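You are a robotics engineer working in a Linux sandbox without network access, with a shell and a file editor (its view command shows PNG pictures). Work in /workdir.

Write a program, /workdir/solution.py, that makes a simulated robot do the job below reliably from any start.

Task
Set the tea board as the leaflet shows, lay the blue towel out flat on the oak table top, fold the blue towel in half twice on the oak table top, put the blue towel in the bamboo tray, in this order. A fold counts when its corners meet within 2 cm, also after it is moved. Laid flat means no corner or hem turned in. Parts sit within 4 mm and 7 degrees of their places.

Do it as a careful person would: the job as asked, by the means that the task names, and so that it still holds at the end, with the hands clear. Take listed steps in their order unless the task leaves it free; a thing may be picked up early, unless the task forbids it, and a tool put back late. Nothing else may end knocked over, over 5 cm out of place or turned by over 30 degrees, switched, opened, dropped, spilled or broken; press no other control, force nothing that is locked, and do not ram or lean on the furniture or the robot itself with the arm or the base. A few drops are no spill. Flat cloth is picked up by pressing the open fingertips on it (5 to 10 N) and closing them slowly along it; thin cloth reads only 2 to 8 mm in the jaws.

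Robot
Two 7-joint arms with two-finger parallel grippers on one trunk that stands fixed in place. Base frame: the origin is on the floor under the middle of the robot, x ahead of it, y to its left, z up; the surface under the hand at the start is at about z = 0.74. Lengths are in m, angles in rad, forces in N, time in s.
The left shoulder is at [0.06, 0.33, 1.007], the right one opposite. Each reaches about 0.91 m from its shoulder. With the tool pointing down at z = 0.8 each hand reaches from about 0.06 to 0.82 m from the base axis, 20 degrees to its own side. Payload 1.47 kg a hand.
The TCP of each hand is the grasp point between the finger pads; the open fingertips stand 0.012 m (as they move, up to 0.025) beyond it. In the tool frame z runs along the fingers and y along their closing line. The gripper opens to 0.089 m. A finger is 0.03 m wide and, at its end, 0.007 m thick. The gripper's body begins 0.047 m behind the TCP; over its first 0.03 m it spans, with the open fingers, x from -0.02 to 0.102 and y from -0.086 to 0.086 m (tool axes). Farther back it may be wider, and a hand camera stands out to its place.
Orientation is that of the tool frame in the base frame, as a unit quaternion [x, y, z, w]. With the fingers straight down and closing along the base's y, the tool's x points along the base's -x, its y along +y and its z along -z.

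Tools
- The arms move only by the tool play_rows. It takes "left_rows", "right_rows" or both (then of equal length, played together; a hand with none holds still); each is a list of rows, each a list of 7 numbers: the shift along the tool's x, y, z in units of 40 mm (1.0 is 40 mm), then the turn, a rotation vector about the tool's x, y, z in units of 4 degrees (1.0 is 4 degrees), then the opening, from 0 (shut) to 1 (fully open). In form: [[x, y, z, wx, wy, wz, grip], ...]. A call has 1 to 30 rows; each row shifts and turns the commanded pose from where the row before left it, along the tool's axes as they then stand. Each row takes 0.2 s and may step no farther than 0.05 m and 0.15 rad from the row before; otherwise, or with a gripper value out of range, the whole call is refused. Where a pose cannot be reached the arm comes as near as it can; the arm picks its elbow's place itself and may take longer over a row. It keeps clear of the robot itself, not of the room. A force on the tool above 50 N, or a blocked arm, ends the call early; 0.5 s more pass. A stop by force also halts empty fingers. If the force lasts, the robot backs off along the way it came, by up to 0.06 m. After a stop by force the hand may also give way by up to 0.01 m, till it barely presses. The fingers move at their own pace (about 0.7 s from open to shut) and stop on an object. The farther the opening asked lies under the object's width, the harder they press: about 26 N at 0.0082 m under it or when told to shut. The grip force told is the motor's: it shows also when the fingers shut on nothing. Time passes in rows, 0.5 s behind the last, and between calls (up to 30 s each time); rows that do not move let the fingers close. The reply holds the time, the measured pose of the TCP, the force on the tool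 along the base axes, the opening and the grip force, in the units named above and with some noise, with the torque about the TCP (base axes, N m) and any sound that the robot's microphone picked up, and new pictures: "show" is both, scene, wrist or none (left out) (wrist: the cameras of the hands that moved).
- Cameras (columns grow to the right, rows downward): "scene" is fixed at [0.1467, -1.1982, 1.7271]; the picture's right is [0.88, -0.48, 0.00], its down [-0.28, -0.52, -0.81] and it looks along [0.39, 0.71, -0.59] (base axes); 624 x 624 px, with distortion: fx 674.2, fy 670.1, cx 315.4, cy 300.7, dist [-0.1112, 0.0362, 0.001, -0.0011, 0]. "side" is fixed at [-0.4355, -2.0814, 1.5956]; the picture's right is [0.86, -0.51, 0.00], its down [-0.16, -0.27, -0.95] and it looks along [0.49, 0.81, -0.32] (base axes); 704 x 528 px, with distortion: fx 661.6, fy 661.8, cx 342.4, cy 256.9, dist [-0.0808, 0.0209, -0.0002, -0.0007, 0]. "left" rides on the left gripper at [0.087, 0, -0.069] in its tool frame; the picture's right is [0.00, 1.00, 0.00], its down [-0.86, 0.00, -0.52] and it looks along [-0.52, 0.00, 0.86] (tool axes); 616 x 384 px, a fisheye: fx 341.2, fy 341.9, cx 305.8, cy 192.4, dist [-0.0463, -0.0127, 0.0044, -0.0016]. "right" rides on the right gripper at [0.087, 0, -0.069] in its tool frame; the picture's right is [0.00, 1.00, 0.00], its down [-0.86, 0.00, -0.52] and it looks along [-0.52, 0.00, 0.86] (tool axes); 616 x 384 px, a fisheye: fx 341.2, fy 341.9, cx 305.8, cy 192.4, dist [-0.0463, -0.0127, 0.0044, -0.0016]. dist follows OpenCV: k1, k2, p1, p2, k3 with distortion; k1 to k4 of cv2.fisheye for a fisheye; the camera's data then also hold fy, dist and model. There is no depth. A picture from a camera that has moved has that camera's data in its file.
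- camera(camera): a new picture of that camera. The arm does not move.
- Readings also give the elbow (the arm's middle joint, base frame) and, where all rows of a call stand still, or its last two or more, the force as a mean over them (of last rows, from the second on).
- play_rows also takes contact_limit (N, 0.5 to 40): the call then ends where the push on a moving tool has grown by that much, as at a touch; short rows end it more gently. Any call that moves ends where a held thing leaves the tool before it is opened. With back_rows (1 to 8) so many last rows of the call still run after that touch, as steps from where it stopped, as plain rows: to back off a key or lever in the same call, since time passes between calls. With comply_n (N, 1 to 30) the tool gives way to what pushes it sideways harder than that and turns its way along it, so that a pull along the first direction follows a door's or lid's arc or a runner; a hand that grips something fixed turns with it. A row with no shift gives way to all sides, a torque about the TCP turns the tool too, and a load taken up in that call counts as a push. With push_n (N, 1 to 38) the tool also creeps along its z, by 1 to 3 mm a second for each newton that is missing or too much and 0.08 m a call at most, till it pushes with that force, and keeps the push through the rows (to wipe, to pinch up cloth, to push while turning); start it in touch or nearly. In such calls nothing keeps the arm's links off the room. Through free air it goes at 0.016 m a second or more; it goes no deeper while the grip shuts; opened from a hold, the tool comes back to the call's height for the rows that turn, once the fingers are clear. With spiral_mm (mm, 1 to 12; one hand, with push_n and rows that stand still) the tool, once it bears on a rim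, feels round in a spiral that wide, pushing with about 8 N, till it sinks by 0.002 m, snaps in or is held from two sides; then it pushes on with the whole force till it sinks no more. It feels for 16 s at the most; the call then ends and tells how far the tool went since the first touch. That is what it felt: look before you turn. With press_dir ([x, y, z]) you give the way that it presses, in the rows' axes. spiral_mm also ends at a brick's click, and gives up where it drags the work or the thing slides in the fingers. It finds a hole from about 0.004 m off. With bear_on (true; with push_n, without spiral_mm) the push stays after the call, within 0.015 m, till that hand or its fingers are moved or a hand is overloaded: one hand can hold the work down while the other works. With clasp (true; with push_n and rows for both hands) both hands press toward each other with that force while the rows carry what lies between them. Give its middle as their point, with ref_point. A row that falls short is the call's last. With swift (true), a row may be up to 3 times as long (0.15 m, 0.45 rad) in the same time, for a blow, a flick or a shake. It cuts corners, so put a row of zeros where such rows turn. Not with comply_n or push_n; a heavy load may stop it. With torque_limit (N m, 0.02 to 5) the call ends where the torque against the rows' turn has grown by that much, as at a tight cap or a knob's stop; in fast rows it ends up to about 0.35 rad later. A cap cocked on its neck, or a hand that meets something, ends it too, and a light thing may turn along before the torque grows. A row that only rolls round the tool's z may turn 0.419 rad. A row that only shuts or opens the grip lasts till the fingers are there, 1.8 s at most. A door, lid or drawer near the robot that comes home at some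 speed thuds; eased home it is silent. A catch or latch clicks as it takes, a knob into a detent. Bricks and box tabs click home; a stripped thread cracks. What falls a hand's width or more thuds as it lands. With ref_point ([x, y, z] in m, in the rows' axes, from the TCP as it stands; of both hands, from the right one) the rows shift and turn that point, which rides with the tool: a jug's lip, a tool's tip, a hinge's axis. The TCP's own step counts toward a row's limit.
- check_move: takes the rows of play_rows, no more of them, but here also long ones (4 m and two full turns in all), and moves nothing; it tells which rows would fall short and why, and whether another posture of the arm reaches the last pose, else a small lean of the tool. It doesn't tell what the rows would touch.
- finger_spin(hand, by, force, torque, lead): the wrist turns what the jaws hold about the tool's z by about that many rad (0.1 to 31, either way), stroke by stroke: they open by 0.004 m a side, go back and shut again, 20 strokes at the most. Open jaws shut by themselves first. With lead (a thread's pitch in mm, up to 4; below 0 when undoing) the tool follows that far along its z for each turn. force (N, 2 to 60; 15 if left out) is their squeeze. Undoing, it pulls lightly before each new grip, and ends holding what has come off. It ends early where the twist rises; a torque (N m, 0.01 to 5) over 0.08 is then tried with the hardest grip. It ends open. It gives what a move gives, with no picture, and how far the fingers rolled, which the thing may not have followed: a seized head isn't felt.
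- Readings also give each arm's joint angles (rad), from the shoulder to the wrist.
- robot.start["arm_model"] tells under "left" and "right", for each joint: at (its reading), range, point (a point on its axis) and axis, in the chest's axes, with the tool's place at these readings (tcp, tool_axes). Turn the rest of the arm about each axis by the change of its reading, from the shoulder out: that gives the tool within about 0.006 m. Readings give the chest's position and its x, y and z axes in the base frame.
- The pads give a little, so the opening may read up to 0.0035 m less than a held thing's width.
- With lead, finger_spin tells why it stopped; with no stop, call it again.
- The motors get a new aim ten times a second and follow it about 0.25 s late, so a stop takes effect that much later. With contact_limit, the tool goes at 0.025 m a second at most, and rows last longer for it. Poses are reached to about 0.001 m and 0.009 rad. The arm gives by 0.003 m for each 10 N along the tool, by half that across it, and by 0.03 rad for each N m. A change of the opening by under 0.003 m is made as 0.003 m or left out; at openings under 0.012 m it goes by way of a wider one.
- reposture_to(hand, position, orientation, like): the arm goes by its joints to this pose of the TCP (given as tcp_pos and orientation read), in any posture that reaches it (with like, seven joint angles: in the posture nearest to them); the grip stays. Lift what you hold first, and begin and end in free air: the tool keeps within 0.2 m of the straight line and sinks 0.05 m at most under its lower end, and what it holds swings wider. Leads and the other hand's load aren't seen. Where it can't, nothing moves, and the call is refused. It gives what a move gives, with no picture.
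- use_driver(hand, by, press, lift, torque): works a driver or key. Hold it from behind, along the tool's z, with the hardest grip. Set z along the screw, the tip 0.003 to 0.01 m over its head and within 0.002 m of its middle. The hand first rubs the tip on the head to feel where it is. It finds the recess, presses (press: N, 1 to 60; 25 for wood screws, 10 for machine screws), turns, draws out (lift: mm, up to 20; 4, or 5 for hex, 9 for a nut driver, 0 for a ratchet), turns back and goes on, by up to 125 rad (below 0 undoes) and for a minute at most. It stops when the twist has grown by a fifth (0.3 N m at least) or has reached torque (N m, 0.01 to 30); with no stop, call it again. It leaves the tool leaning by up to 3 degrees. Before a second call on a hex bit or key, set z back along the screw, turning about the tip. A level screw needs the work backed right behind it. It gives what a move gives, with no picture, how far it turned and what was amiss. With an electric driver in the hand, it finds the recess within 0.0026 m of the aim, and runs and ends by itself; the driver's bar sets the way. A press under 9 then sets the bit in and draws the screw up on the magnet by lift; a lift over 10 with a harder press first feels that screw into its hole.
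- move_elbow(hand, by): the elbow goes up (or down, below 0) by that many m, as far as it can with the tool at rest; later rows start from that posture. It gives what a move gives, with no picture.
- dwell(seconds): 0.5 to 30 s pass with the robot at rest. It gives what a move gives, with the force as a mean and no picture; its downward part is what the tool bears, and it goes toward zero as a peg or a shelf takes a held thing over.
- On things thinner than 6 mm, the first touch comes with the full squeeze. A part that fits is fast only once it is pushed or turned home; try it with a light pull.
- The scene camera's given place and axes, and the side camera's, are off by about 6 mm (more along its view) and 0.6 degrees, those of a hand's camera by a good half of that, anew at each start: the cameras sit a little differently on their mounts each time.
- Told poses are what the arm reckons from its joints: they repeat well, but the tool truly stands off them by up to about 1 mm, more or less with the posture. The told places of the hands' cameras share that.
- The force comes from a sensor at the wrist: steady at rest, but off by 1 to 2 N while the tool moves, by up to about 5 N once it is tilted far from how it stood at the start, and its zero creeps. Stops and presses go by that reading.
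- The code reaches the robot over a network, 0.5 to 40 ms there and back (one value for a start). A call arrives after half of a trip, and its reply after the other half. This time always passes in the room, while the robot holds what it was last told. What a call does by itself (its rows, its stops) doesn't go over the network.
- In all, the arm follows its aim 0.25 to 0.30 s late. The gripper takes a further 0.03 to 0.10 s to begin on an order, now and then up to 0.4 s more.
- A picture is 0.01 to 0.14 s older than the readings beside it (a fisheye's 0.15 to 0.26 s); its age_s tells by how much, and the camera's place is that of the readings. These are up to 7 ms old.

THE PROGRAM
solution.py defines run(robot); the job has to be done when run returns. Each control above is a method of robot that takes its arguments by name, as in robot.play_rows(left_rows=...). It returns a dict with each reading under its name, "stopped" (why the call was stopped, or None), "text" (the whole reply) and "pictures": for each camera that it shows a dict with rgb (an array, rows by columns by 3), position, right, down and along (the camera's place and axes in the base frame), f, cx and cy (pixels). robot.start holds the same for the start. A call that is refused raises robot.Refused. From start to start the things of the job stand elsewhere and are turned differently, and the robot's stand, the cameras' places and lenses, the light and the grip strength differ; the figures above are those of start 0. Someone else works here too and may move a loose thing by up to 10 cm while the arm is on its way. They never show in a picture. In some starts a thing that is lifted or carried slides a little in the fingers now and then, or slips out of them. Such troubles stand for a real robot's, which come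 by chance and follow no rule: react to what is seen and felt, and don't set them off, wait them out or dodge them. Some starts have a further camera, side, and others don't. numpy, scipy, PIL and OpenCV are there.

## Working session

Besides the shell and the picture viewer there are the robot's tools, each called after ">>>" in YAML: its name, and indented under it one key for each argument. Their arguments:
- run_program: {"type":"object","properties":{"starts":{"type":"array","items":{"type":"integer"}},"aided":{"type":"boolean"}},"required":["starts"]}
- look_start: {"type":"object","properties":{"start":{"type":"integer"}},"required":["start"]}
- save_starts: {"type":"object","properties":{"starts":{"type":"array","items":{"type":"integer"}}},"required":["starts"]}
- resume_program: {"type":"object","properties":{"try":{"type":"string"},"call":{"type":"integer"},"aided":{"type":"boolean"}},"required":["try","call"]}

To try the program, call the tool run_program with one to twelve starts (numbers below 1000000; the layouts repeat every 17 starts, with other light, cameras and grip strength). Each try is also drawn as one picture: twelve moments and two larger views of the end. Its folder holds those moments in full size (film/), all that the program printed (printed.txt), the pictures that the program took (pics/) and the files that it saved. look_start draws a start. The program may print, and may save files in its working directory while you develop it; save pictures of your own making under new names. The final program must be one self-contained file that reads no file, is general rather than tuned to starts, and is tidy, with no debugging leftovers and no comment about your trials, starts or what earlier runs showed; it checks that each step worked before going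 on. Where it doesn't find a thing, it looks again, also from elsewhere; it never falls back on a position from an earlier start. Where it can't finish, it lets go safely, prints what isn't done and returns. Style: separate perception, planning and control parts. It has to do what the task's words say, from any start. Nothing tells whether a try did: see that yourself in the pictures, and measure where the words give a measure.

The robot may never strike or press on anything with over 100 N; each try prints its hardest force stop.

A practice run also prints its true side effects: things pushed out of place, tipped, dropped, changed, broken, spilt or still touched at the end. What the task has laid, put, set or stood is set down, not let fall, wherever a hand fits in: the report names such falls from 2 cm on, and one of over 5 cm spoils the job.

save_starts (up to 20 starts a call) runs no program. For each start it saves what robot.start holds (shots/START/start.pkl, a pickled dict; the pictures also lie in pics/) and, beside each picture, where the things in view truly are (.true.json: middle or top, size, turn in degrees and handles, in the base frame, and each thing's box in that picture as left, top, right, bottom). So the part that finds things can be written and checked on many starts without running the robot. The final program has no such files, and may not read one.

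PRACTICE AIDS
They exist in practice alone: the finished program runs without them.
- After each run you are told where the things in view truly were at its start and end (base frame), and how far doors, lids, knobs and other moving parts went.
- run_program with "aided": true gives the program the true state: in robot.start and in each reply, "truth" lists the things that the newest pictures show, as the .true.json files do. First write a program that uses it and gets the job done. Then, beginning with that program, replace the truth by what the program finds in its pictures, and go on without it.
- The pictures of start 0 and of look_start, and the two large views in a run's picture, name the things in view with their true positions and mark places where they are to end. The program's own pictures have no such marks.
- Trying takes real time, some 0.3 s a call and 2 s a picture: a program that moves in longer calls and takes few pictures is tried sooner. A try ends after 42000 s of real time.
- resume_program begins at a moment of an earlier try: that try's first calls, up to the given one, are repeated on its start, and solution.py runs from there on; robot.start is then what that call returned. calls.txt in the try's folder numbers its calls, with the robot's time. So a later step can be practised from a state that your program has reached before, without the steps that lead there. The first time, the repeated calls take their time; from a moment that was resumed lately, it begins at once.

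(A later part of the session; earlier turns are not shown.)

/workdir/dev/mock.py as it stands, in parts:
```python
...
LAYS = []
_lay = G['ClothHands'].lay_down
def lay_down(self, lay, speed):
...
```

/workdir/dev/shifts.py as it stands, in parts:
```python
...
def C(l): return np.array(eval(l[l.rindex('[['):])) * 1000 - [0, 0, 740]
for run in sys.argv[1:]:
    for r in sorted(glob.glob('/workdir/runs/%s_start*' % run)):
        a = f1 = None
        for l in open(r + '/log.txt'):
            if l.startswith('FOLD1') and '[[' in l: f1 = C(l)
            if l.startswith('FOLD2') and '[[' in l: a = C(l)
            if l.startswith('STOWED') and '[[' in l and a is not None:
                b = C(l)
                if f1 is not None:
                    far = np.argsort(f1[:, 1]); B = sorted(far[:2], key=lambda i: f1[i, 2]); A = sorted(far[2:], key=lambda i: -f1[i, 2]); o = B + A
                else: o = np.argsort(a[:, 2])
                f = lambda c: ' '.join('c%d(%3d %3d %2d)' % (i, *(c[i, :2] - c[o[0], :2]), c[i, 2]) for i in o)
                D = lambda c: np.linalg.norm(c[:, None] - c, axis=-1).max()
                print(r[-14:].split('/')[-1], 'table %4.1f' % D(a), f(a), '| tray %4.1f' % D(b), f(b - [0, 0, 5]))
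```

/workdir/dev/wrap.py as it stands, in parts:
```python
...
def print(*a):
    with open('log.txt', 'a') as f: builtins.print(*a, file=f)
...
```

>>> resume_program:
  try: "039_start1931"
  call: 273
  aided: true

```text
start 1931: the program ran to its end; ended at 553 s after 24 calls; force stops 0; side effects: none; picture: runs/044_start1931/film.png
truly, at the start (base frame, m): tea board middle [0.555, -0.304, 0.748], turned -86.0 degrees; clay teapot middle [0.37, -0.434, 0.772], turned 88.0 degrees; tea infuser middle [0.328, -0.306, 0.759], turned -113.0 degrees; teapot lid middle [0.319, 0.04, 0.756], turned 77.0 degrees; tea cup middle [0.302, -0.123, 0.76], turned -64.0 degrees; tea cup middle [0.528, -0.071, 0.76], turned 135.0 degrees; tea cup middle [0.282, -0.202, 0.76], turned -83.0 degrees; tea cup middle [0.388, -0.216, 0.76], turned -105.0 degrees; blue towel middle [0.456, 0.087, 0.758], its own corners [[0.495, 0.136, 0.748], [0.493, 0.02, 0.741], [0.335, 0.015, 0.751], [0.443, 0.21, 0.741]], 34% lying open; oak table top top [0.565, 0.01, 0.74], turned -90.0 degrees; cloth tray top [0.38, 0.36, 0.745], turned -90.0 degrees; bamboo tray middle [0.38, 0.36, 0.751], turned -90.0 degrees; tea set leaflet middle [0.765, -0.234, 0.873], turned -92.0 degrees
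truly, at the end (base frame, m): tea board middle [0.555, -0.304, 0.748], turned -86.0 degrees; clay teapot middle [0.551, -0.236, 0.784], turned -86.0 degrees; tea infuser middle [0.551, -0.236, 0.799], turned -114.0 degrees; teapot lid middle [0.551, -0.237, 0.827], turned 76.0 degrees; tea cup middle [0.52, -0.329, 0.772], turned -63.0 degrees; tea cup middle [0.593, -0.325, 0.772], turned 135.0 degrees; tea cup middle [0.524, -0.394, 0.772], turned -84.0 degrees; tea cup middle [0.596, -0.389, 0.772], turned -102.0 degrees; blue towel middle [0.397, 0.058, 0.744], its own corners [[0.327, -0.011, 0.751], [0.327, -0.006, 0.741], [0.327, -0.01, 0.742], [0.331, -0.015, 0.751]], 26% lying open; oak table top top [0.565, 0.01, 0.74], turned -90.0 degrees; cloth tray top [0.38, 0.36, 0.745], turned -90.0 degrees; bamboo tray middle [0.38, 0.36, 0.751], turned -90.0 degrees
```

```bash
cd /workdir; cat runs/044*/log.txt | cut -c1-260
```

```text
LOOK call 2 t 506 real 5 area 0.26 whole 1 open 0 flat 0 sides [146 147 146 152] gaps [5 2 1 3] rag 5 | open 0.26 top 0.757  d01 12 d12 4 d23 12 d30 5 d02 10 d13 14 [[0.327, -0.011, 0.752], [0.326, -0.006, 0.741], [0.326, -0.01, 0.742], [0.331, -0.014, 0.752]]
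corner [ 0.3272 -0.0138] [0.7009 0.7133] [[ 0.327 -0.011  0.752]
 [ 0.326 -0.006  0.741]
 [ 0.326 -0.01   0.742]
 [ 0.331 -0.014  0.752]]
PROBE table f 5 tips -0.90 [-2.3  2.   5. ] [0.05, -0.08, -0.03] lean [0.0041 0.0048]  d02 10 d13 14 [[0.327, -0.011, 0.752], [0.326, -0.006, 0.741], [0.326, -0.01, 0.742], [0.331, -0.014, 0.752]]
PROBE table f 10 tips -0.90 [-3.4  3.9  9.8] [0.08, -0.02, -0.03] lean [0.0034 0.003 ]  d02 10 d13 14 [[0.327, -0.011, 0.752], [0.326, -0.006, 0.741], [0.326, -0.01, 0.742], [0.331, -0.014, 0.752]]
   after 14.5  d02 10 d13 14 [[0.327, -0.011, 0.752], [0.326, -0.006, 0.741], [0.326, -0.01, 0.742], [0.331, -0.014, 0.752]]
PROBE s50 f 5 tips 3.20 [-1.3  0.8  4.5] [-0.01, -0.11, -0.02] lean [-0.0008 -0.0018] 5 d02 10 d13 15 [[0.328, -0.01, 0.752], [0.326, -0.006, 0.741], [0.326, -0.01, 0.742], [0.331, -0.014, 0.753]]
PROBE s50 f 10 tips 2.90 [-2.4  2.1  9.1] [0.0, -0.08, -0.02] lean [ 0.0011 -0.0026] 6 d02 11 d13 16 [[0.328, -0.01, 0.753], [0.327, -0.006, 0.741], [0.327, -0.01, 0.742], [0.332, -0.014, 0.754]]
   after 14.5  d02 10 d13 14 [[0.327, -0.011, 0.752], [0.326, -0.006, 0.741], [0.327, -0.01, 0.742], [0.331, -0.014, 0.752]]
PROBE s24 f 5 tips 3.80 [-1.4  1.3  6.5] [0.02, -0.11, -0.02] lean [0.0004 0.0063] 5 d02 4 d13 11 [[0.327, -0.011, 0.745], [0.327, -0.006, 0.741], [0.327, -0.01, 0.741], [0.329, -0.016, 0.745]]
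PROBE s24 f 10 tips 3.60 [-3.1  1.9 10.8] [0.01, -0.09, -0.01] lean [-0.0003  0.0045]  5 d02 4 d13 11 [[0.328, -0.011, 0.745], [0.327, -0.006, 0.74], [0.327, -0.01, 0.741], [0.329, -0.016, 0.744]]
   after 14.2 6 d02 10 d13 14 [[0.327, -0.01, 0.752], [0.327, -0.006, 0.741], [0.327, -0.01, 0.742], [0.331, -0.014, 0.752]]
PROBE s9 f 5 tips 3.30 [-0.8  1.2  5.1] [0.01, -0.1, -0.02] lean [0.006  0.0041]  6 d02 1 d13 11 [[0.327, -0.011, 0.742], [0.327, -0.006, 0.74], [0.327, -0.01, 0.741], [0.329, -0.017, 0.741]]
PROBE s9 f 10 tips 3.20 [-2.7  1.5 10.2] [0.06, -0.09, 0.0] lean [0.0078 0.0033]  6 d02 1 d13 11 [[0.328, -0.012, 0.742], [0.328, -0.007, 0.74], [0.328, -0.011, 0.741], [0.33, -0.018, 0.741]]
   after 14.8 6 d02 9 d13 15 [[0.327, -0.011, 0.751], [0.327, -0.006, 0.741], [0.327, -0.01, 0.742], [0.331, -0.015, 0.752]]
PROBE s2 f 5 tips 2.80 [-1.2  0.2  4.6] [-0.03, -0.09, -0.01] lean [ 0.0003 -0.0045] 0 6 d02 2 d13 11 [[0.328, -0.011, 0.742], [0.327, -0.006, 0.74], [0.328, -0.011, 0.74], [0.33, -0.017, 0.741]]
   after 14.0 6 d02 9 d13 14 [[0.327, -0.011, 0.751], [0.327, -0.006, 0.741], [0.327, -0.01, 0.742], [0.331, -0.015, 0.751]]
   SNAP 2corner pics/341_left.png 0.0889 open 0.26 top 0.757  d01 11 d12 4 d23 11 d30 6 d02 9 d13 14 [[0.327, -0.011, 0.751], [0.327, -0.006, 0.741], [0.327, -0.01, 0.742], [0.331, -0.015, 0.751]]
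real 296.8408269882202
```

```bash
cd /workdir; grep -h "SNAP 3corner " runs/03[89]_*/log.txt | cut -c1-50; R=0.05 S=300 COLS=6 python3 dev/corners.py 3corner,3cornertop 038 039
```

```text
   SNAP 3corner pics/326_right.png 0.0889 open 0.2
   SNAP 3corner pics/278_right.png 0.0888 open 0.2
   SNAP 3corner pics/264_right.png 0.0889 open 0.2
   SNAP 3corner pics/329_right.png 0.0888 open 0.2
   SNAP 3corner pics/391_right.png 0.0889 open 0.2
   SNAP 3corner pics/292_right.png 0.0888 open 0.2
   SNAP 3corner pics/459_right.png 0.0889 open 0.2
   SNAP 3corner pics/411_right.png 0.0889 open 0.2
   SNAP 3corner pics/464_right.png 0.0887 open 0.2
   SNAP 3corner pics/343_right.png 0.0889 open 0.2
   SNAP 3corner pics/292_right.png 0.0887 open 0.2
   SNAP 3corner pics/489_right.png 0.0887 open 0.2
   SNAP 3corner pics/491_right.png 0.0888 open 0.2
   SNAP 3corner pics/411_right.png 0.0887 open 0.2
```

View /tmp/a.png

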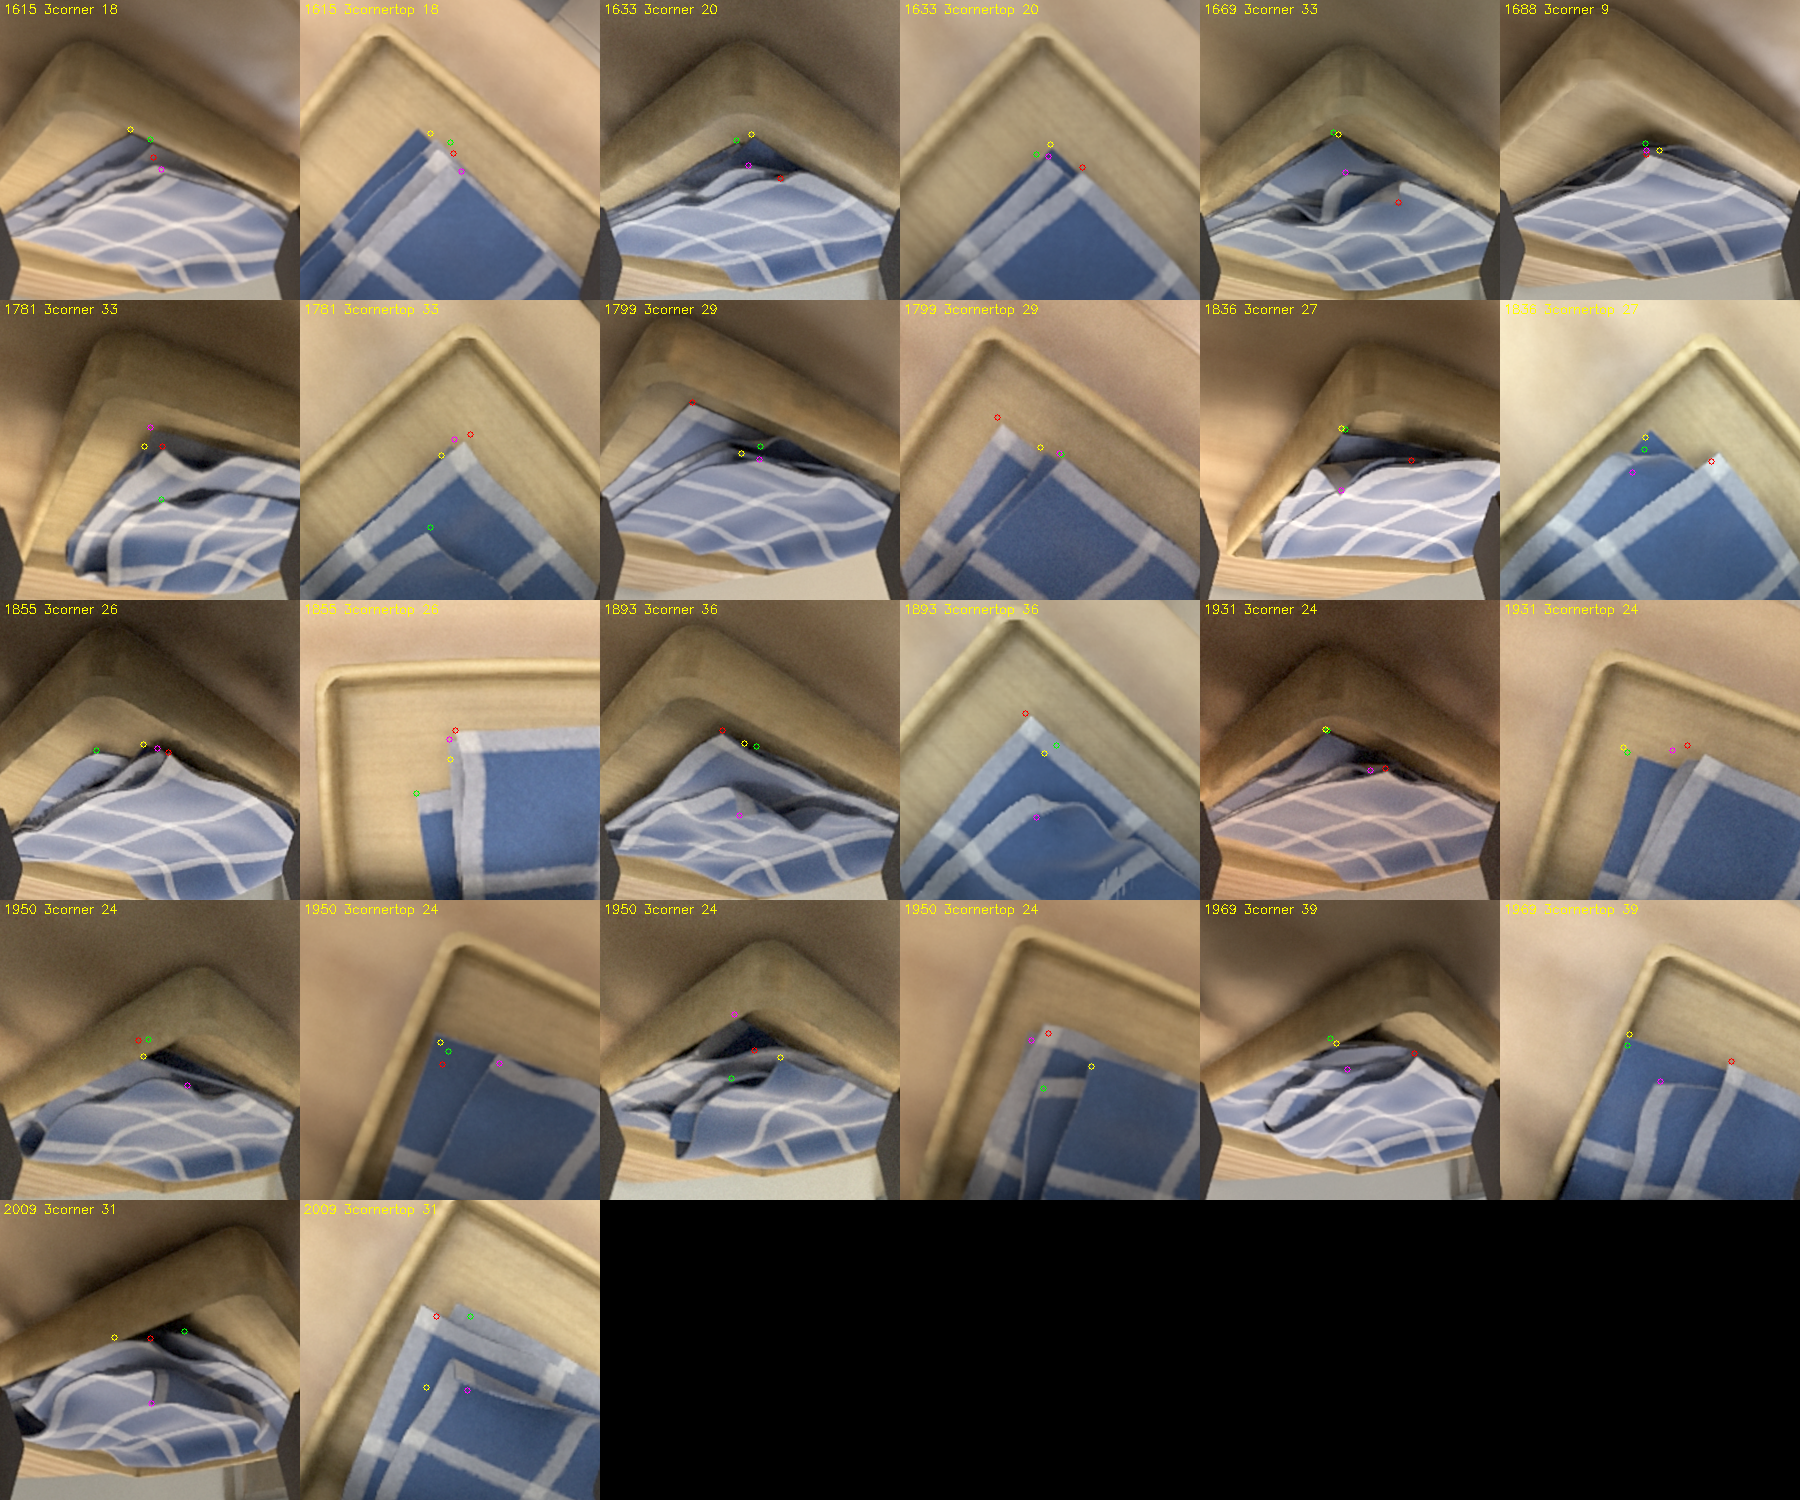

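```bash
cd /workdir; diff <(sed -n '/^def plan_fold_lay/,/^class TrayLay/p' old/parts_038/44_cloth_plan.py) <(sed -n '/^def plan_fold_lay/,/^class TrayLay/p' parts/44_cloth_plan.py); grep -h "scoop \|pinch \|FOLD1" runs/038_*/log.txt runs/039_*/log.txt | grep -B1 -A1 "FOLD1" | cut -c1-110 | grep -v "^--" | head -90; cat parts/25_tray_sight.py | head -40
```

```text
8c8,9
<         flip, room = Flip(foot, wall.way, SIDE - FoldLay.OVER, FoldLay.OVER).fitted(lay.rim_hand(), around)
---
>         flip, room = Flip(foot - (SIDE / 4 - Flip.INSET) * heading(way), wall.way,
>                           SIDE - FoldLay.OVER, FoldLay.OVER).fitted(lay.rim_hand(), around)
23,24c24,25
<         right, left = sorted((Hold(cloth.halfway(a, b), angle_of(b - a), 0.044) for a, b in lines),
<                              key=lambda hold: hold.point[1])
---
>         right, left = sorted((Hold(cloth.halfway(a, b), angle_of(b - a), 0.044, thickness=(0.0013, 0.0085))
>                               for a, b in lines), key=lambda hold: hold.point[1])
31,32c32,34
< def plan_second_fold(cloth, hand, around):
<     """The flip for a once folded towel; None unless one end of it lies a little way past a wall."""
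---
> def plan_second_fold(cloth, hand, open_side, around):
>     """The flip for a once folded towel; None unless one end of it lies a little way past a wall.
>     The hand takes that end near the open side, where the layers would droop apart."""
34c36,37
<     near, far = cloth.frame.between(cloth.frame.facing(wall.way), 0.5)
---
>     share = 0.5 + math.copysign(0.5 - 2 * Flip.INSET / SIDE, math.sin(open_side - wall.way))
>     near, far = cloth.frame.between(cloth.frame.facing(wall.way), share)
39c42
<     if not (0.012 < over < 0.05 and norm(foot - wall.foot) < 0.07 and abs(wrap(way - wall.way)) < 0.3):
---
>     if not (0.009 < over < 0.05 and norm(foot - wall.foot) < 0.07 and abs(wrap(way - wall.way)) < 0.3):
41c44
<     flip, room = Flip(foot, way, norm(foot - far), over).fitted(hand, around)
---
>     flip, room = Flip(foot, way, norm(foot - far), over, Flip.SWAY * heading(open_side)).fitted(hand, around)
   SNAP 1pinch pics/275_left.png 0.0024 open 0.87 top 0.762  d01 296 d12 253 d23 297 d30 259 d02 396 d13 387 [
FOLD1 True 5.5 call 249 misfit 10.5 open 0.51 top 0.767  d01 287 d12 5 d23 288 d30 5 d02 292 d13 283 [[0.405, 
    come_to_scoop True Flip(foot=array([0.48 , 0.161]), way=1.5716240955292435, far=0.26448680416276693, over=
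   SNAP 1pinch pics/227_left.png 0.0025 open 0.88 top 0.761  d01 288 d12 258 d23 296 d30 251 d02 393 d13 382 [
FOLD1 True 12.3 call 203 misfit 4.6 open 0.49 top 0.775  d01 279 d12 8 d23 287 d30 12 d02 284 d13 282 [[0.379,
    come_to_scoop True Flip(foot=array([0.4483, 0.2095]), way=1.5692393299088334, far=0.26479406452706156, ove
   SNAP 1pinch pics/236_left.png 0.0024 open 0.86 top 0.760  d01 295 d12 242 d23 297 d30 257 d02 388 d13 387 [
FOLD1 True 33.6 call 212 misfit 11.7 open 0.50 top 0.774  d01 280 d12 34 d23 286 d30 14 d02 299 d13 267 [[0.28
    come_to_scoop True Flip(foot=array([0.3476, 0.2068]), way=1.5800801851114625, far=0.2738847426398014, over
   SNAP 1pinch pics/212_left.png 0.0024 open 0.88 top 0.763  d01 288 d12 259 d23 293 d30 253 d02 385 d13 390 [
FOLD1 True 14.5 call 190 misfit 8.3 open 0.51 top 0.769  d01 277 d12 2 d23 282 d30 14 d02 276 d13 283 [[0.297,
    come_to_scoop True Flip(foot=array([0.3668, 0.3595]), way=1.5849893622491036, far=0.26285276156918075, ove
   SNAP 1pinch pics/263_left.png 0.0024 open 0.89 top 0.762  d01 298 d12 252 d23 295 d30 257 d02 393 d13 388 [
FOLD1 True 14.0 call 237 misfit 10.5 open 0.49 top 0.768  d01 287 d12 14 d23 284 d30 2 d02 285 d13 286 [[0.295
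    come_to_scoop True Flip(foot=array([0.3667, 0.3087]), way=1.5699966779871357, far=0.26440954786234067, ove
   SNAP 1pinch pics/255_left.png 0.0023 open 0.88 top 0.759  d01 297 d12 254 d23 290 d30 252 d02 397 d13 378 [
FOLD1 False 24.8 call 229 misfit 12.1 open 0.50 top 0.779  d01 286 d12 7 d23 273 d30 25 d02 289 d13 269 [[0.32
    pinch True {'left': 0.0023} call 234
   SNAP 1pinch pics/252_left.png 0.0024 open 0.88 top 0.759  d01 257 d12 294 d23 257 d30 295 d02 392 d13 389 [
FOLD1 False 31.6 call 228 misfit 14.8 open 0.50 top 0.779  d01 17 d12 277 d23 32 d30 278 d02 291 d13 264 [[0.3
    pinch True {'right': 0.0076} call 233
   SNAP 1pinch pics/222_left.png 0.0023 open 0.88 top 0.760  d01 294 d12 253 d23 294 d30 259 d02 391 d13 389 [
FOLD1 True 4.7 call 201 misfit 10.3 open 0.48 top 0.767  d01 280 d12 2 d23 278 d30 5 d02 280 d13 278 [[0.329, 
    come_to_scoop True Flip(foot=array([0.3988, 0.2604]), way=1.5600433081353993, far=0.2597011541286592, over
   SNAP 1pinch pics/209_left.png 0.0096 open 0.88 top 0.758  d01 258 d12 292 d23 252 d30 297 d02 392 d13 388 [
FOLD1 False 24.1 call 188 misfit 13.6 open 0.49 top 0.779  d01 17 d12 280 d23 24 d30 281 d02 297 d13 264 [[0.2
    pinch True {'right': 0.0073} call 193
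   SNAP 1pinch pics/221_left.png 0.0023 open 0.89 top 0.763  d01 294 d12 258 d23 297 d30 255 d02 397 d13 386 [
FOLD1 True 12.3 call 199 misfit 3.7 open 0.49 top 0.767  d01 281 d12 8 d23 288 d30 12 d02 285 d13 284 [[0.429,
    come_to_scoop True Flip(foot=array([0.498 , 0.2087]), way=1.5595772156297316, far=0.2599040745767589, over
   SNAP 1pinch pics/340_left.png 0.0023 open 0.85 top 0.762  d01 231 d12 287 d23 254 d30 294 d02 389 d13 368 [
FOLD1 True 36.0 call 308 misfit 6.8 open 0.49 top 0.781  d01 36 d12 277 d23 8 d30 287 d02 282 d13 283 [[0.424,
    come_to_scoop True Flip(foot=array([0.4978, 0.2087]), way=1.5649542682643296, far=0.2572551225904586, over
   SNAP 1pinch pics/217_left.png 0.0024 open 0.87 top 0.756  d01 257 d12 289 d23 257 d30 295 d02 396 d13 382 [
FOLD1 True 21.2 call 194 misfit 3.2 open 0.50 top 0.779  d01 21 d12 275 d23 6 d30 290 d02 294 d13 271 [[0.335,
    come_to_scoop True Flip(foot=array([0.3988, 0.2573]), way=1.5885832827290403, far=0.26315457404677917, ove
   SNAP 1pinch pics/203_left.png 0.0077 open 0.88 top 0.764  d01 255 d12 291 d23 253 d30 292 d02 391 d13 383 [
FOLD1 True 26.3 call 183 misfit 10.4 open 0.49 top 0.786  d01 26 d12 279 d23 23 d30 278 d02 271 d13 284 [[0.41
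    come_to_scoop True Flip(foot=array([0.4719, 0.1588]), way=1.4917769279427264, far=0.26189091260149233, ove
   SNAP 1pinch pics/397_left.png 0.0024 open 0.87 top 0.762  d01 296 d12 256 d23 297 d30 258 d02 397 d13 388 [
FOLD1 True 5.8 call 362 misfit 10.2 open 0.50 top 0.772  d01 287 d12 5 d23 288 d30 6 d02 290 d13 285 [[0.426, 
    come_to_scoop True Flip(foot=array([0.4819, 0.1587]), way=1.5541797872574912, far=0.26770663306529374, ove
   SNAP 1pinch pics/337_left.png 0.0025 open 0.90 top 0.756  d01 298 d12 256 d23 299 d30 254 d02 396 d13 389 [
FOLD1 True 9.2 call 305 misfit 10.4 open 0.51 top 0.783  d01 288 d12 5 d23 292 d30 9 d02 291 d13 289 [[0.276, 
    come_to_scoop True Flip(foot=array([0.3295, 0.2094]), way=1.571163302334169, far=0.2687675673506356, over=
   SNAP 1pinch pics/256_left.png 0.0025 open 0.89 top 0.756  d01 291 d12 257 d23 298 d30 259 d02 397 d13 385 [
FOLD1 True 6.3 call 230 misfit 8.1 open 0.49 top 0.777  d01 283 d12 6 d23 287 d30 3 d02 289 d13 281 [[0.327, 0
    come_to_scoop True Flip(foot=array([0.3609, 0.26  ]), way=1.5684566503374773, far=0.27043902779802453, ove
   SNAP 1pinch pics/408_left.png 0.0025 open 0.88 top 0.764  d01 296 d12 255 d23 293 d30 259 d02 396 d13 386 [
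FOLD1 True 36.7 call 372 misfit 9.6 open 0.48 top 0.784  d01 286 d12 10 d23 266 d30 37 d02 289 d13 263 [[0.327
    come_to_scoop True Flip(foot=array([0.3819, 0.26  ]), way=1.5706983849749043, far=0.2669447428959821, over
   SNAP 1pinch pics/208_left.png 0.0084 open 0.87 top 0.755  d01 255 d12 292 d23 257 d30 292 d02 392 d13 384 [
FOLD1 False 269.1 call 185 misfit inf open 0.49 top 0.784  d01 40 d12 200 d23 288 d30 269 d02 208 d13 229 [[0.
    pinch True {'right': 0.0029} call 190
   SNAP 1pinch pics/336_left.png 0.0024 open 0.88 top 0.756  d01 256 d12 295 d23 255 d30 296 d02 397 d13 385 [
FOLD1 True 12.2 call 306 misfit 11.8 open 0.50 top 0.776  d01 9 d12 283 d23 12 d30 286 d02 292 d13 277 [[0.319
    come_to_scoop True Flip(foot=array([0.3656, 0.1592]), way=1.553581882708771, far=0.2701768222842406, over=
   SNAP 1pinch pics/284_left.png 0.0024 open 0.88 top 0.758  d01 294 d12 253 d23 297 d30 257 d02 394 d13 387 [
FOLD1 True 3.3 call 257 misfit 6.9 open 0.49 top 0.775  d01 282 d12 3 d23 286 d30 2 d02 285 d13 283 [[0.328, 0
    come_to_scoop True Flip(foot=array([0.372, 0.26 ]), way=1.5795562588935148, far=0.2691172149752059, over=n
   SNAP 1pinch pics/447_left.png 0.0024 open 0.88 top 0.763  d01 294 d12 256 d23 287 d30 256 d02 396 d13 378 [
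FOLD1 False 16.7 call 409 misfit 12.9 open 0.48 top 0.780  d01 277 d12 9 d23 260 d30 17 d02 272 d13 266 [[0.33
    pinch True {'right': 0.0024} call 414
   SNAP 1pinch pics/539_left.png 0.0024 open 0.88 top 0.762  d01 295 d12 257 d23 292 d30 254 d02 389 d13 389 [
FOLD1 False 7.3 call 497 misfit 18.3 open 0.46 top 0.775  d01 267 d12 3 d23 268 d30 7 d02 265 d13 270 [[0.331,
    pinch True {'right': 0.0024} call 502
   SNAP 1pinch pics/234_left.png 0.0024 open 0.88 top 0.756  d01 261 d12 298 d23 258 d30 294 d02 395 d13 392 [
FOLD1 True 12.4 call 209 misfit 9.6 open 0.50 top 0.783  d01 12 d12 286 d23 9 d30 286 d02 290 d13 283 [[0.331,
    come_to_scoop True Flip(foot=array([0.364 , 0.2583]), way=1.5551225644819142, far=0.268322705607399, over=
   SNAP 1pinch pics/431_left.png 0.0024 open 0.89 top 0.759  d01 292 d12 254 d23 292 d30 254 d02 394 d13 380 [
FOLD1 True 18.4 call 394 misfit 10.1 open 0.50 top 0.781  d01 275 d12 4 d23 283 d30 18 d02 276 d13 282 [[0.326
    come_to_scoop True Flip(foot=array([0.3852, 0.2583]), way=1.569539073023294, far=0.26794557842010613, over
   SNAP 1pinch pics/220_left.png 0.0024 open 0.89 top 0.763  d01 295 d12 258 d23 297 d30 256 d02 398 d13 386 [
FOLD1 True 7.2 call 198 misfit 9.9 open 0.49 top 0.779  d01 282 d12 7 d23 286 d30 4 d02 286 d13 282 [[0.328, 0
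    come_to_scoop True Flip(foot=array([0.384 , 0.2574]), way=1.5589009798723346, far=0.2675912406133952, over
   SNAP 1pinch pics/433_left.png 0.0024 open 0.88 top 0.764  d01 295 d12 257 d23 298 d30 249 d02 396 d13 383 [
FOLD1 True 5.9 call 396 misfit 8.1 open 0.51 top 0.779  d01 284 d12 6 d23 287 d30 5 d02 287 d13 284 [[0.331, 0
    come_to_scoop True Flip(foot=array([0.3754, 0.2575]), way=1.5479982550601743, far=0.26968252468987114, ove
   SNAP 1pinch pics/237_left.png 0.0023 open 0.85 top 0.757  d01 294 d12 254 d23 295 d30 233 d02 382 d13 382 [
FOLD1 True 35.7 call 211 misfit 8.1 open 0.50 top 0.780  d01 288 d12 13 d23 284 d30 36 d02 277 d13 296 [[0.376
    come_to_scoop True Flip(foot=array([0.4242, 0.2107]), way=1.5457406928635729, far=0.26860435384115555, ove
   SNAP 1pinch pics/387_left.png 0.0059 open 0.87 top 0.759  d01 293 d12 255 d23 296 d30 260 d02 396 d13 387 [
FOLD1 False 33.6 call 349 misfit 13.4 open 0.51 top 0.768  d01 284 d12 11 d23 288 d30 34 d02 273 d13 299 [[0.3
    pinch True {'left': 0.0023} call 354
   SNAP 1pinch pics/343_left.png 0.0024 open 0.86 top 0.768  d01 291 d12 239 d23 294 d30 244 d02 377 d13 381 [
FOLD1 True 35.7 call 310 misfit 8.8 open 0.49 top 0.776  d01 286 d12 31 d23 282 d30 36 d02 290 d13 281 [[0.295
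    come_to_scoop False Flip(foot=array([0.3452, 0.3607]), way=1.5543102088404603, far=0.2700649396630455, ove
   SNAP 1pinch pics/250_left.png 0.0023 open 0.88 top 0.764  d01 292 d12 250 d23 295 d30 253 d02 387 d13 386 [
FOLD1 True 31.8 call 223 misfit 11.1 open 0.50 top 0.775  d01 277 d12 11 d23 286 d30 32 d02 281 d13 281 [[0.33
    come_to_scoop True Flip(foot=array([0.3338, 0.3097]), way=1.564551338150314, far=0.2676739532000717, over=

# ---------------------------------------------------------------- perception: the tray

TRAY_HALF, TRAY_RIM, TRAY_FLOOR = 0.1, 0.022, 0.005


@dataclass
class Tray:
    middle: np.ndarray
    yaw: float
    quality: float = 0.0

    def rim(self, count=30):
        """Points along the middle of the rim, and the ways out from them."""
        outs = np.repeat(turned(spokes(4), self.yaw), count, axis=0)
        along = np.tile(np.linspace(-1, 1, count), 4)[:, None] * turned(outs, math.pi / 2)
        return self.middle + TRAY_HALF * (outs + along), outs

    def beyond(self, points):
        """How far points lie outside the rim; negative inside."""
        return np.max(abs(turned(np.asarray(points)[..., :2] - self.middle, -self.yaw)), -1) - TRAY_HALF


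def rim_contrast(view, points, outs, z):
    """How much lighter wood is at points than beside them, where a wall would face the camera."""
    toward = np.sign(np.sum((view.place[:2] - points) * outs, -1, keepdims=True))
    (top, seen), (wall, seen_too) = (view.sample(at(points + toward * outs * by, z + TRAY_RIM)) for by in (0.0, 0.0055))
    wooden = (np.minimum(top[..., 2], wall[..., 2]) > -0.14) & (np.maximum(top[..., 1], wall[..., 1]) < 0.11)
    usable = seen & seen_too & (np.minimum(top[..., 2], wall[..., 2]) > -0.3)
    return np.tanh((top[..., 0] - wall[..., 0]) / 0.15) * (wooden & usable), usable


def fit_tray(view, tray, z, least=30):
    """Measures a tray near where it was; its quality is the share of the rim in view that fits."""
    def contrast(values):
        return rim_contrast(view, *Tray(values[:2], values[2]).rim(), z)

    guess = np.array([*tray.middle, tray.yaw])
    values = optimize.minimize(lambda v: 50 * norm((v - guess) * [1, 1, 0.1]) - contrast(v)[0].sum(), guess, method="Nelder-Mead",
                               options={"initial_simplex": guess + np.vstack([np.zeros(3), np.diag([0.003, 0.003, 0.02])]),
```

```bash
cd /workdir; cat > dev/f1.py <<'EOF'
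"""f1.py RUN.. : per first fold, each corner (x, height) at pinch, hang, lay, end"""
import sys, glob, numpy as np
def C(l): return np.array(eval(l[l.rindex('[['):])) * 1000 - [0, 0, 740]
for run in sys.argv[1:]:
    for r in sorted(glob.glob('/workdir/runs/%s_start*' % run)):
        S = {}; ops = []
        for l in open(r + '/log.txt'):
            w = l.split()
            if l.startswith('SPREAD') and '[[' in l: S = {'flat': C(l)}; ops = []
            if l.startswith('   SNAP 1') and '[[' in l:
                S[w[1][1:]] = C(l)
                if w[1] == '1pinch': ops = (ops + [float(w[3]) * 1000])[-2:]
            if l.startswith('FOLD1') and '[[' in l and 'lay_down' in S:
                e = C(l); f = S['flat']; o = np.argsort(e[:, 1])
                out = ''
                for name, pair in (('far', o[:2]), ('rim', o[2:])):
                    b, t = sorted(pair, key=lambda i: -f[i, 0])
                    out += ' | %s bot c%d z%2d top c%d z%2d d(%3d %3d) hang dz %3d' % (name, b, e[b, 2], t, e[t, 2], *(e[t, :2] - e[b, :2]), S['hang'][t, 2] - S['hang'][b, 2])
                print(r[-13:].split('/')[-1], '%-5s %5s' % (w[1], w[2]), 'op %s' % np.round(ops, 1), 'flatz', f[:, 2].astype(int), 'pinchz', S['pinch'][:, 2].astype(int), out)
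EOF
python3 dev/f1.py 038 039
```

```text
038_start1615 True    5.5 op [2.4 2.4] flatz [1 1 2 1] pinchz [1 1 1 1]  | far bot c2 z 5 top c1 z 6 d(  2   5) hang dz   4 | rim bot c3 z18 top c0 z19 d( -2   4) hang dz  -2
038_start1633 True   12.3 op [2.5 2.5] flatz [8 5 1 1] pinchz [8 5 1 1]  | far bot c1 z 1 top c2 z 3 d( -6  -5) hang dz   2 | rim bot c0 z15 top c3 z27 d(  2   2) hang dz   4
038_start1651 True   33.6 op [2.4 2.4] flatz [11  1  1  1] pinchz [9 1 1 1]  | far bot c1 z14 top c2 z 2 d( 27 -16) hang dz  37 | rim bot c0 z34 top c3 z27 d( -3 -12) hang dz  -1
038_start1669 True   14.5 op [2.9 2.4] flatz [17  1  1  1] pinchz [16  1  1  1]  | far bot c1 z 1 top c2 z 2 d( -2   1) hang dz   2 | rim bot c0 z13 top c3 z26 d( -4   5) hang dz   3
038_start1688 True   14.0 op [2.4 2.4] flatz [1 1 9 1] pinchz [1 1 7 1]  | far bot c1 z14 top c2 z21 d(-12   2) hang dz  -7 | rim bot c0 z18 top c3 z20 d(  0  -1) hang dz   7
038_start1707 False  24.8 op [2.3 2.3] flatz [ 2  2  1 12] pinchz [ 2  2  1 11]  | far bot c3 z 1 top c0 z 3 d(-18 -17) hang dz  -3 | rim bot c2 z28 top c1 z33 d(  2  -4) hang dz   3
038_start1725 False  31.6 op [11.2  2.4] flatz [6 1 1 1] pinchz [6 1 1 1]  | far bot c2 z 5 top c3 z 1 d(-29  12) hang dz -18 | rim bot c1 z27 top c0 z37 d(  2  13) hang dz   5
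038_start1744 True    4.7 op [2.3 2.3] flatz [1 1 1 1] pinchz [1 1 1 1]  | far bot c1 z 6 top c2 z 8 d(  0   0) hang dz   3 | rim bot c0 z 8 top c3 z11 d( -3  -2) hang dz   1
038_start1762 False  24.1 op [2.3 9.6] flatz [5 3 1 1] pinchz [1 3 1 1]  | far bot c0 z 9 top c1 z10 d( -2  17) hang dz   0 | rim bot c3 z37 top c2 z31 d( 17  16) hang dz  17
038_start1781 True   12.3 op [2.3 2.3] flatz [11  1  1  8] pinchz [9 1 1 8]  | far bot c1 z 4 top c2 z 2 d( -7  -4) hang dz  -1 | rim bot c0 z 9 top c3 z21 d( -2   2) hang dz  -2
038_start1781 True   36.0 op [2.3 2.3] flatz [10  1  1  1] pinchz [8 1 1 1]  | far bot c2 z 5 top c3 z 3 d( -6  -5) hang dz  -1 | rim bot c1 z23 top c0 z18 d(-35   7) hang dz -19
038_start1799 True   21.2 op [2.4 2.4] flatz [ 6 13  1  1] pinchz [ 4 13  1  1]  | far bot c0 z 1 top c1 z11 d( -5  18) hang dz   9 | rim bot c3 z27 top c2 z31 d(  3   3) hang dz   4
039_start1836 True   26.3 op [7.7 7.7] flatz [1 1 1 1] pinchz [1 1 1 1]  | far bot c0 z13 top c1 z 3 d( 23  -8) hang dz  30 | rim bot c3 z40 top c2 z33 d(-22  -4) hang dz  -8
039_start1836 True    5.8 op [2.4 2.4] flatz [18  1  1  1] pinchz [7 1 1 1]  | far bot c1 z 5 top c2 z 5 d( -4  -3) hang dz  -2 | rim bot c0 z19 top c3 z22 d(  4  -3) hang dz  10
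039_start1855 True    9.2 op [2.5 2.5] flatz [1 1 1 2] pinchz [1 1 1 2]  | far bot c1 z 5 top c2 z 6 d( -4  -3) hang dz   2 | rim bot c0 z27 top c3 z34 d(  6   0) hang dz   8
039_start1893 True    6.3 op [2.5 2.5] flatz [ 1 14  1  5] pinchz [ 1 13  1  5]  | far bot c1 z 1 top c2 z 1 d( -2  -6) hang dz   1 | rim bot c0 z36 top c3 z36 d( -2  -2) hang dz   1
039_start1893 True   36.7 op [3.1 2.5] flatz [4 9 1 3] pinchz [1 9 1 3]  | far bot c2 z 1 top c1 z10 d( -4   2) hang dz   4 | rim bot c3 z20 top c0 z34 d(-25  23) hang dz   0
039_start1912 True   12.2 op [7.9 2.4] flatz [1 1 1 1] pinchz [1 1 1 1]  | far bot c2 z 7 top c3 z 1 d( -8   7) hang dz   4 | rim bot c1 z31 top c0 z31 d(  3   9) hang dz   4
039_start1931 True    3.3 op [2.4 2.4] flatz [1 2 1 1] pinchz [1 1 1 1]  | far bot c1 z 2 top c2 z 3 d( -1  -3) hang dz   2 | rim bot c0 z28 top c3 z29 d( -1   1) hang dz   3
039_start1931 False  16.7 op [2.4 2.4] flatz [ 1 10  8 15] pinchz [ 1 10  7 16]  | far bot c0 z 3 top c3 z16 d( -3  10) hang dz   7 | rim bot c1 z33 top c2 z40 d( -1  -6) hang dz  -2
039_start1931 False   7.3 op [2.4 2.4] flatz [ 1 12  3  8] pinchz [ 1 11  2  8]  | far bot c0 z 2 top c3 z 8 d( -1  -4) hang dz   5 | rim bot c1 z34 top c2 z34 d(  2  -2) hang dz  -2
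039_start1950 True   12.4 op [2.4 2.4] flatz [ 5  4  1 10] pinchz [ 2  2  1 10]  | far bot c0 z 1 top c1 z 9 d( -9   3) hang dz  -3 | rim bot c3 z26 top c2 z34 d(  3   3) hang dz   4
039_start1950 True   18.4 op [2.4 2.4] flatz [ 2  1  1 18] pinchz [ 2  1  1 18]  | far bot c3 z 1 top c0 z18 d( -5   5) hang dz  -4 | rim bot c2 z41 top c1 z40 d(  4  -1) hang dz   4
039_start1969 True    7.2 op [2.4 2.4] flatz [3 2 1 1] pinchz [2 2 1 1]  | far bot c1 z 1 top c2 z 1 d( -6  -4) hang dz   1 | rim bot c0 z27 top c3 z29 d(  3   0) hang dz   5
039_start1969 True    5.9 op [2.4 2.4] flatz [3 1 1 1] pinchz [3 1 1 1]  | far bot c1 z 5 top c2 z 6 d( -5  -3) hang dz  -1 | rim bot c0 z29 top c3 z30 d(  5   0) hang dz   6
039_start1988 True   35.7 op [2.3 2.3] flatz [3 2 2 6] pinchz [3 2 2 6]  | far bot c2 z 1 top c1 z 2 d( -6 -11) hang dz  -2 | rim bot c3 z18 top c0 z27 d(-34  -6) hang dz -19
039_start1988 False  33.6 op [2.3 5.9] flatz [15  1  6  1] pinchz [9 1 6 1]  | far bot c1 z11 top c2 z11 d( -2  11) hang dz  -2 | rim bot c0 z24 top c3 z23 d( 30  15) hang dz  22
039_start2009 True   35.7 op [6.8 2.4] flatz [28 11 14 16] pinchz [28 11 15 17]  | far bot c2 z 1 top c1 z 9 d(-30   2) hang dz  -4 | rim bot c3 z21 top c0 z30 d(-34   6) hang dz  -7
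039_start2028 True   31.8 op [2.3 2.3] flatz [15  2 14  1] pinchz [14  2 14  1]  | far bot c1 z10 top c2 z19 d(  4  -5) hang dz   6 | rim bot c0 z22 top c3 z26 d(-31   6) hang dz   0
```

```bash
cd /workdir; for r in 038_start1651 038_start1781 039_start1988 039_start2028 039_start1893; do echo $r; grep -B1 -A8 "^SPREAD" runs/$r/log.txt | grep "LOOK\|SPREAD\|1pinch\|TAKE" | cut -c1-250 | sed 's/\[\[.*//' ; done
```

```text
038_start1651
LOOK call 191 t 341 real 2117 area 1.00 whole 1 open 1 flat 1 sides [297 290 294 295] gaps [4 3 6 4] rag 5 | open 0.99 top 0.751  d01 293 d12 284 d23 296 d30 288 d02 410 d13 412 
SPREAD call 191 open 0.99 top 0.751  d01 293 d12 284 d23 296 d30 288 d02 410 d13 412 
   SNAP 1pinch pics/235_right.png 0.0024 open 0.86 top 0.760  d01 295 d12 242 d23 297 d30 257 d02 388 d13 387 
   SNAP 1pinch pics/236_left.png 0.0024 open 0.86 top 0.760  d01 295 d12 242 d23 297 d30 257 d02 388 d13 387 
  TAKE True turn -0.01 merit 0.005 {'right': ([0.355, -0.096], 1, -1.56), 'left': ([0.355, 0.149], 0, 4.71)}
038_start1781
LOOK call 177 t 297 real 1749 area 1.00 whole 1 open 1 flat 1 sides [290 296 299 292] gaps [2 4 6 3] rag 5 | open 0.99 top 0.752  d01 290 d12 291 d23 292 d30 288 d02 414 d13 408 
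SPREAD call 177 open 0.99 top 0.752  d01 290 d12 291 d23 292 d30 288 d02 414 d13 408 
   SNAP 1pinch pics/220_right.png 0.0023 open 0.89 top 0.763  d01 294 d12 258 d23 297 d30 255 d02 397 d13 386 
   SNAP 1pinch pics/221_left.png 0.0023 open 0.89 top 0.763  d01 294 d12 258 d23 297 d30 255 d02 397 d13 386 
  TAKE True turn 0.06 merit 0.005 {'right': ([0.49, -0.128], 178, -1.61), 'left': ([0.504, 0.115], 178, 4.69)}
LOOK call 286 t 519 real 3467 area 0.99 whole 1 open 1 flat 1 sides [291 288 293 295] gaps [7 1 5 1] rag 5 | open 0.98 top 0.751  d01 293 d12 278 d23 289 d30 292 d02 409 d13 405 
SPREAD call 286 open 0.98 top 0.751  d01 293 d12 278 d23 289 d30 292 d02 409 d13 405 
   SNAP 1pinch pics/339_right.png 0.0023 open 0.85 top 0.762  d01 231 d12 287 d23 254 d30 294 d02 389 d13 368 
   SNAP 1pinch pics/340_left.png 0.0023 open 0.85 top 0.762  d01 231 d12 287 d23 254 d30 294 d02 389 d13 368 
  TAKE True turn 0.03 merit 0.003 {'right': ([0.597, -0.127], 179, -1.58), 'left': ([0.605, 0.115], 178, 4.68)}
039_start1988
LOOK call 190 t 354 real 2085 area 0.99 whole 1 open 1 flat 1 sides [289 289 299 291] gaps [5 3 2 7] rag 6 | open 0.97 top 0.749  d01 289 d12 286 d23 292 d30 287 d02 402 d13 414 
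SPREAD call 190 open 0.97 top 0.749  d01 289 d12 286 d23 292 d30 287 d02 402 d13 414 
   SNAP 1pinch pics/236_right.png 0.0023 open 0.85 top 0.757  d01 294 d12 254 d23 295 d30 233 d02 382 d13 382 
   SNAP 1pinch pics/237_left.png 0.0023 open 0.85 top 0.757  d01 294 d12 254 d23 295 d30 233 d02 382 d13 382 
LOOK call 328 t 664 real 4369 area 0.99 whole 1 open 1 flat 1 sides [292 290 293 293] gaps [3 4 4 3] rag 4 | open 0.98 top 0.755  d01 287 d12 290 d23 296 d30 291 d02 414 d13 410 
SPREAD call 328 open 0.98 top 0.755  d01 287 d12 290 d23 296 d30 291 d02 414 d13 410 
   SNAP 1pinch pics/386_right.png 0.0023 open 0.87 top 0.759  d01 293 d12 255 d23 296 d30 260 d02 396 d13 387 
   SNAP 1pinch pics/387_left.png 0.0059 open 0.87 top 0.759  d01 293 d12 255 d23 296 d30 260 d02 396 d13 387 
039_start2028
LOOK call 202 t 371 real 1837 area 1.00 whole 1 open 1 flat 1 sides [299 291 292 291] gaps [2 5 0 5] rag 5 | open 0.99 top 0.755  d01 288 d12 284 d23 294 d30 285 d02 405 d13 409 
SPREAD call 202 open 0.99 top 0.755  d01 288 d12 284 d23 294 d30 285 d02 405 d13 409 
   SNAP 1pinch pics/249_right.png 0.0023 open 0.88 top 0.764  d01 292 d12 250 d23 295 d30 253 d02 387 d13 386 
   SNAP 1pinch pics/250_left.png 0.0023 open 0.88 top 0.764  d01 292 d12 250 d23 295 d30 253 d02 387 d13 386 
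039_start1893
LOOK call 209 t 370 real 1977 area 1.01 whole 1 open 1 flat 1 sides [293 292 297 298] gaps [2 2 2 2] rag 5 | open 0.99 top 0.754  d01 289 d12 287 d23 297 d30 295 d02 417 d13 408 
SPREAD call 209 open 0.99 top 0.754  d01 289 d12 287 d23 297 d30 295 d02 417 d13 408 
   SNAP 1pinch pics/255_right.png 0.0025 open 0.89 top 0.756  d01 291 d12 257 d23 298 d30 259 d02 397 d13 385 
   SNAP 1pinch pics/256_left.png 0.0025 open 0.89 top 0.756  d01 291 d12 257 d23 298 d30 259 d02 397 d13 385 
LOOK call 350 t 664 real 4128 area 1.00 whole 1 open 1 flat 1 sides [295 294 288 294] gaps [4 3 6 1] rag 5 | open 0.99 top 0.753  d01 290 d12 291 d23 291 d30 287 d02 411 d13 409 
SPREAD call 350 open 0.99 top 0.753  d01 290 d12 291 d23 291 d30 287 d02 411 d13 409 
   SNAP 1pinch pics/407_right.png 0.0031 open 0.88 top 0.764  d01 296 d12 255 d23 293 d30 259 d02 396 d13 386 
   SNAP 1pinch pics/408_left.png 0.0025 open 0.88 top 0.764  d01 296 d12 255 d23 293 d30 259 d02 396 d13 386 
```

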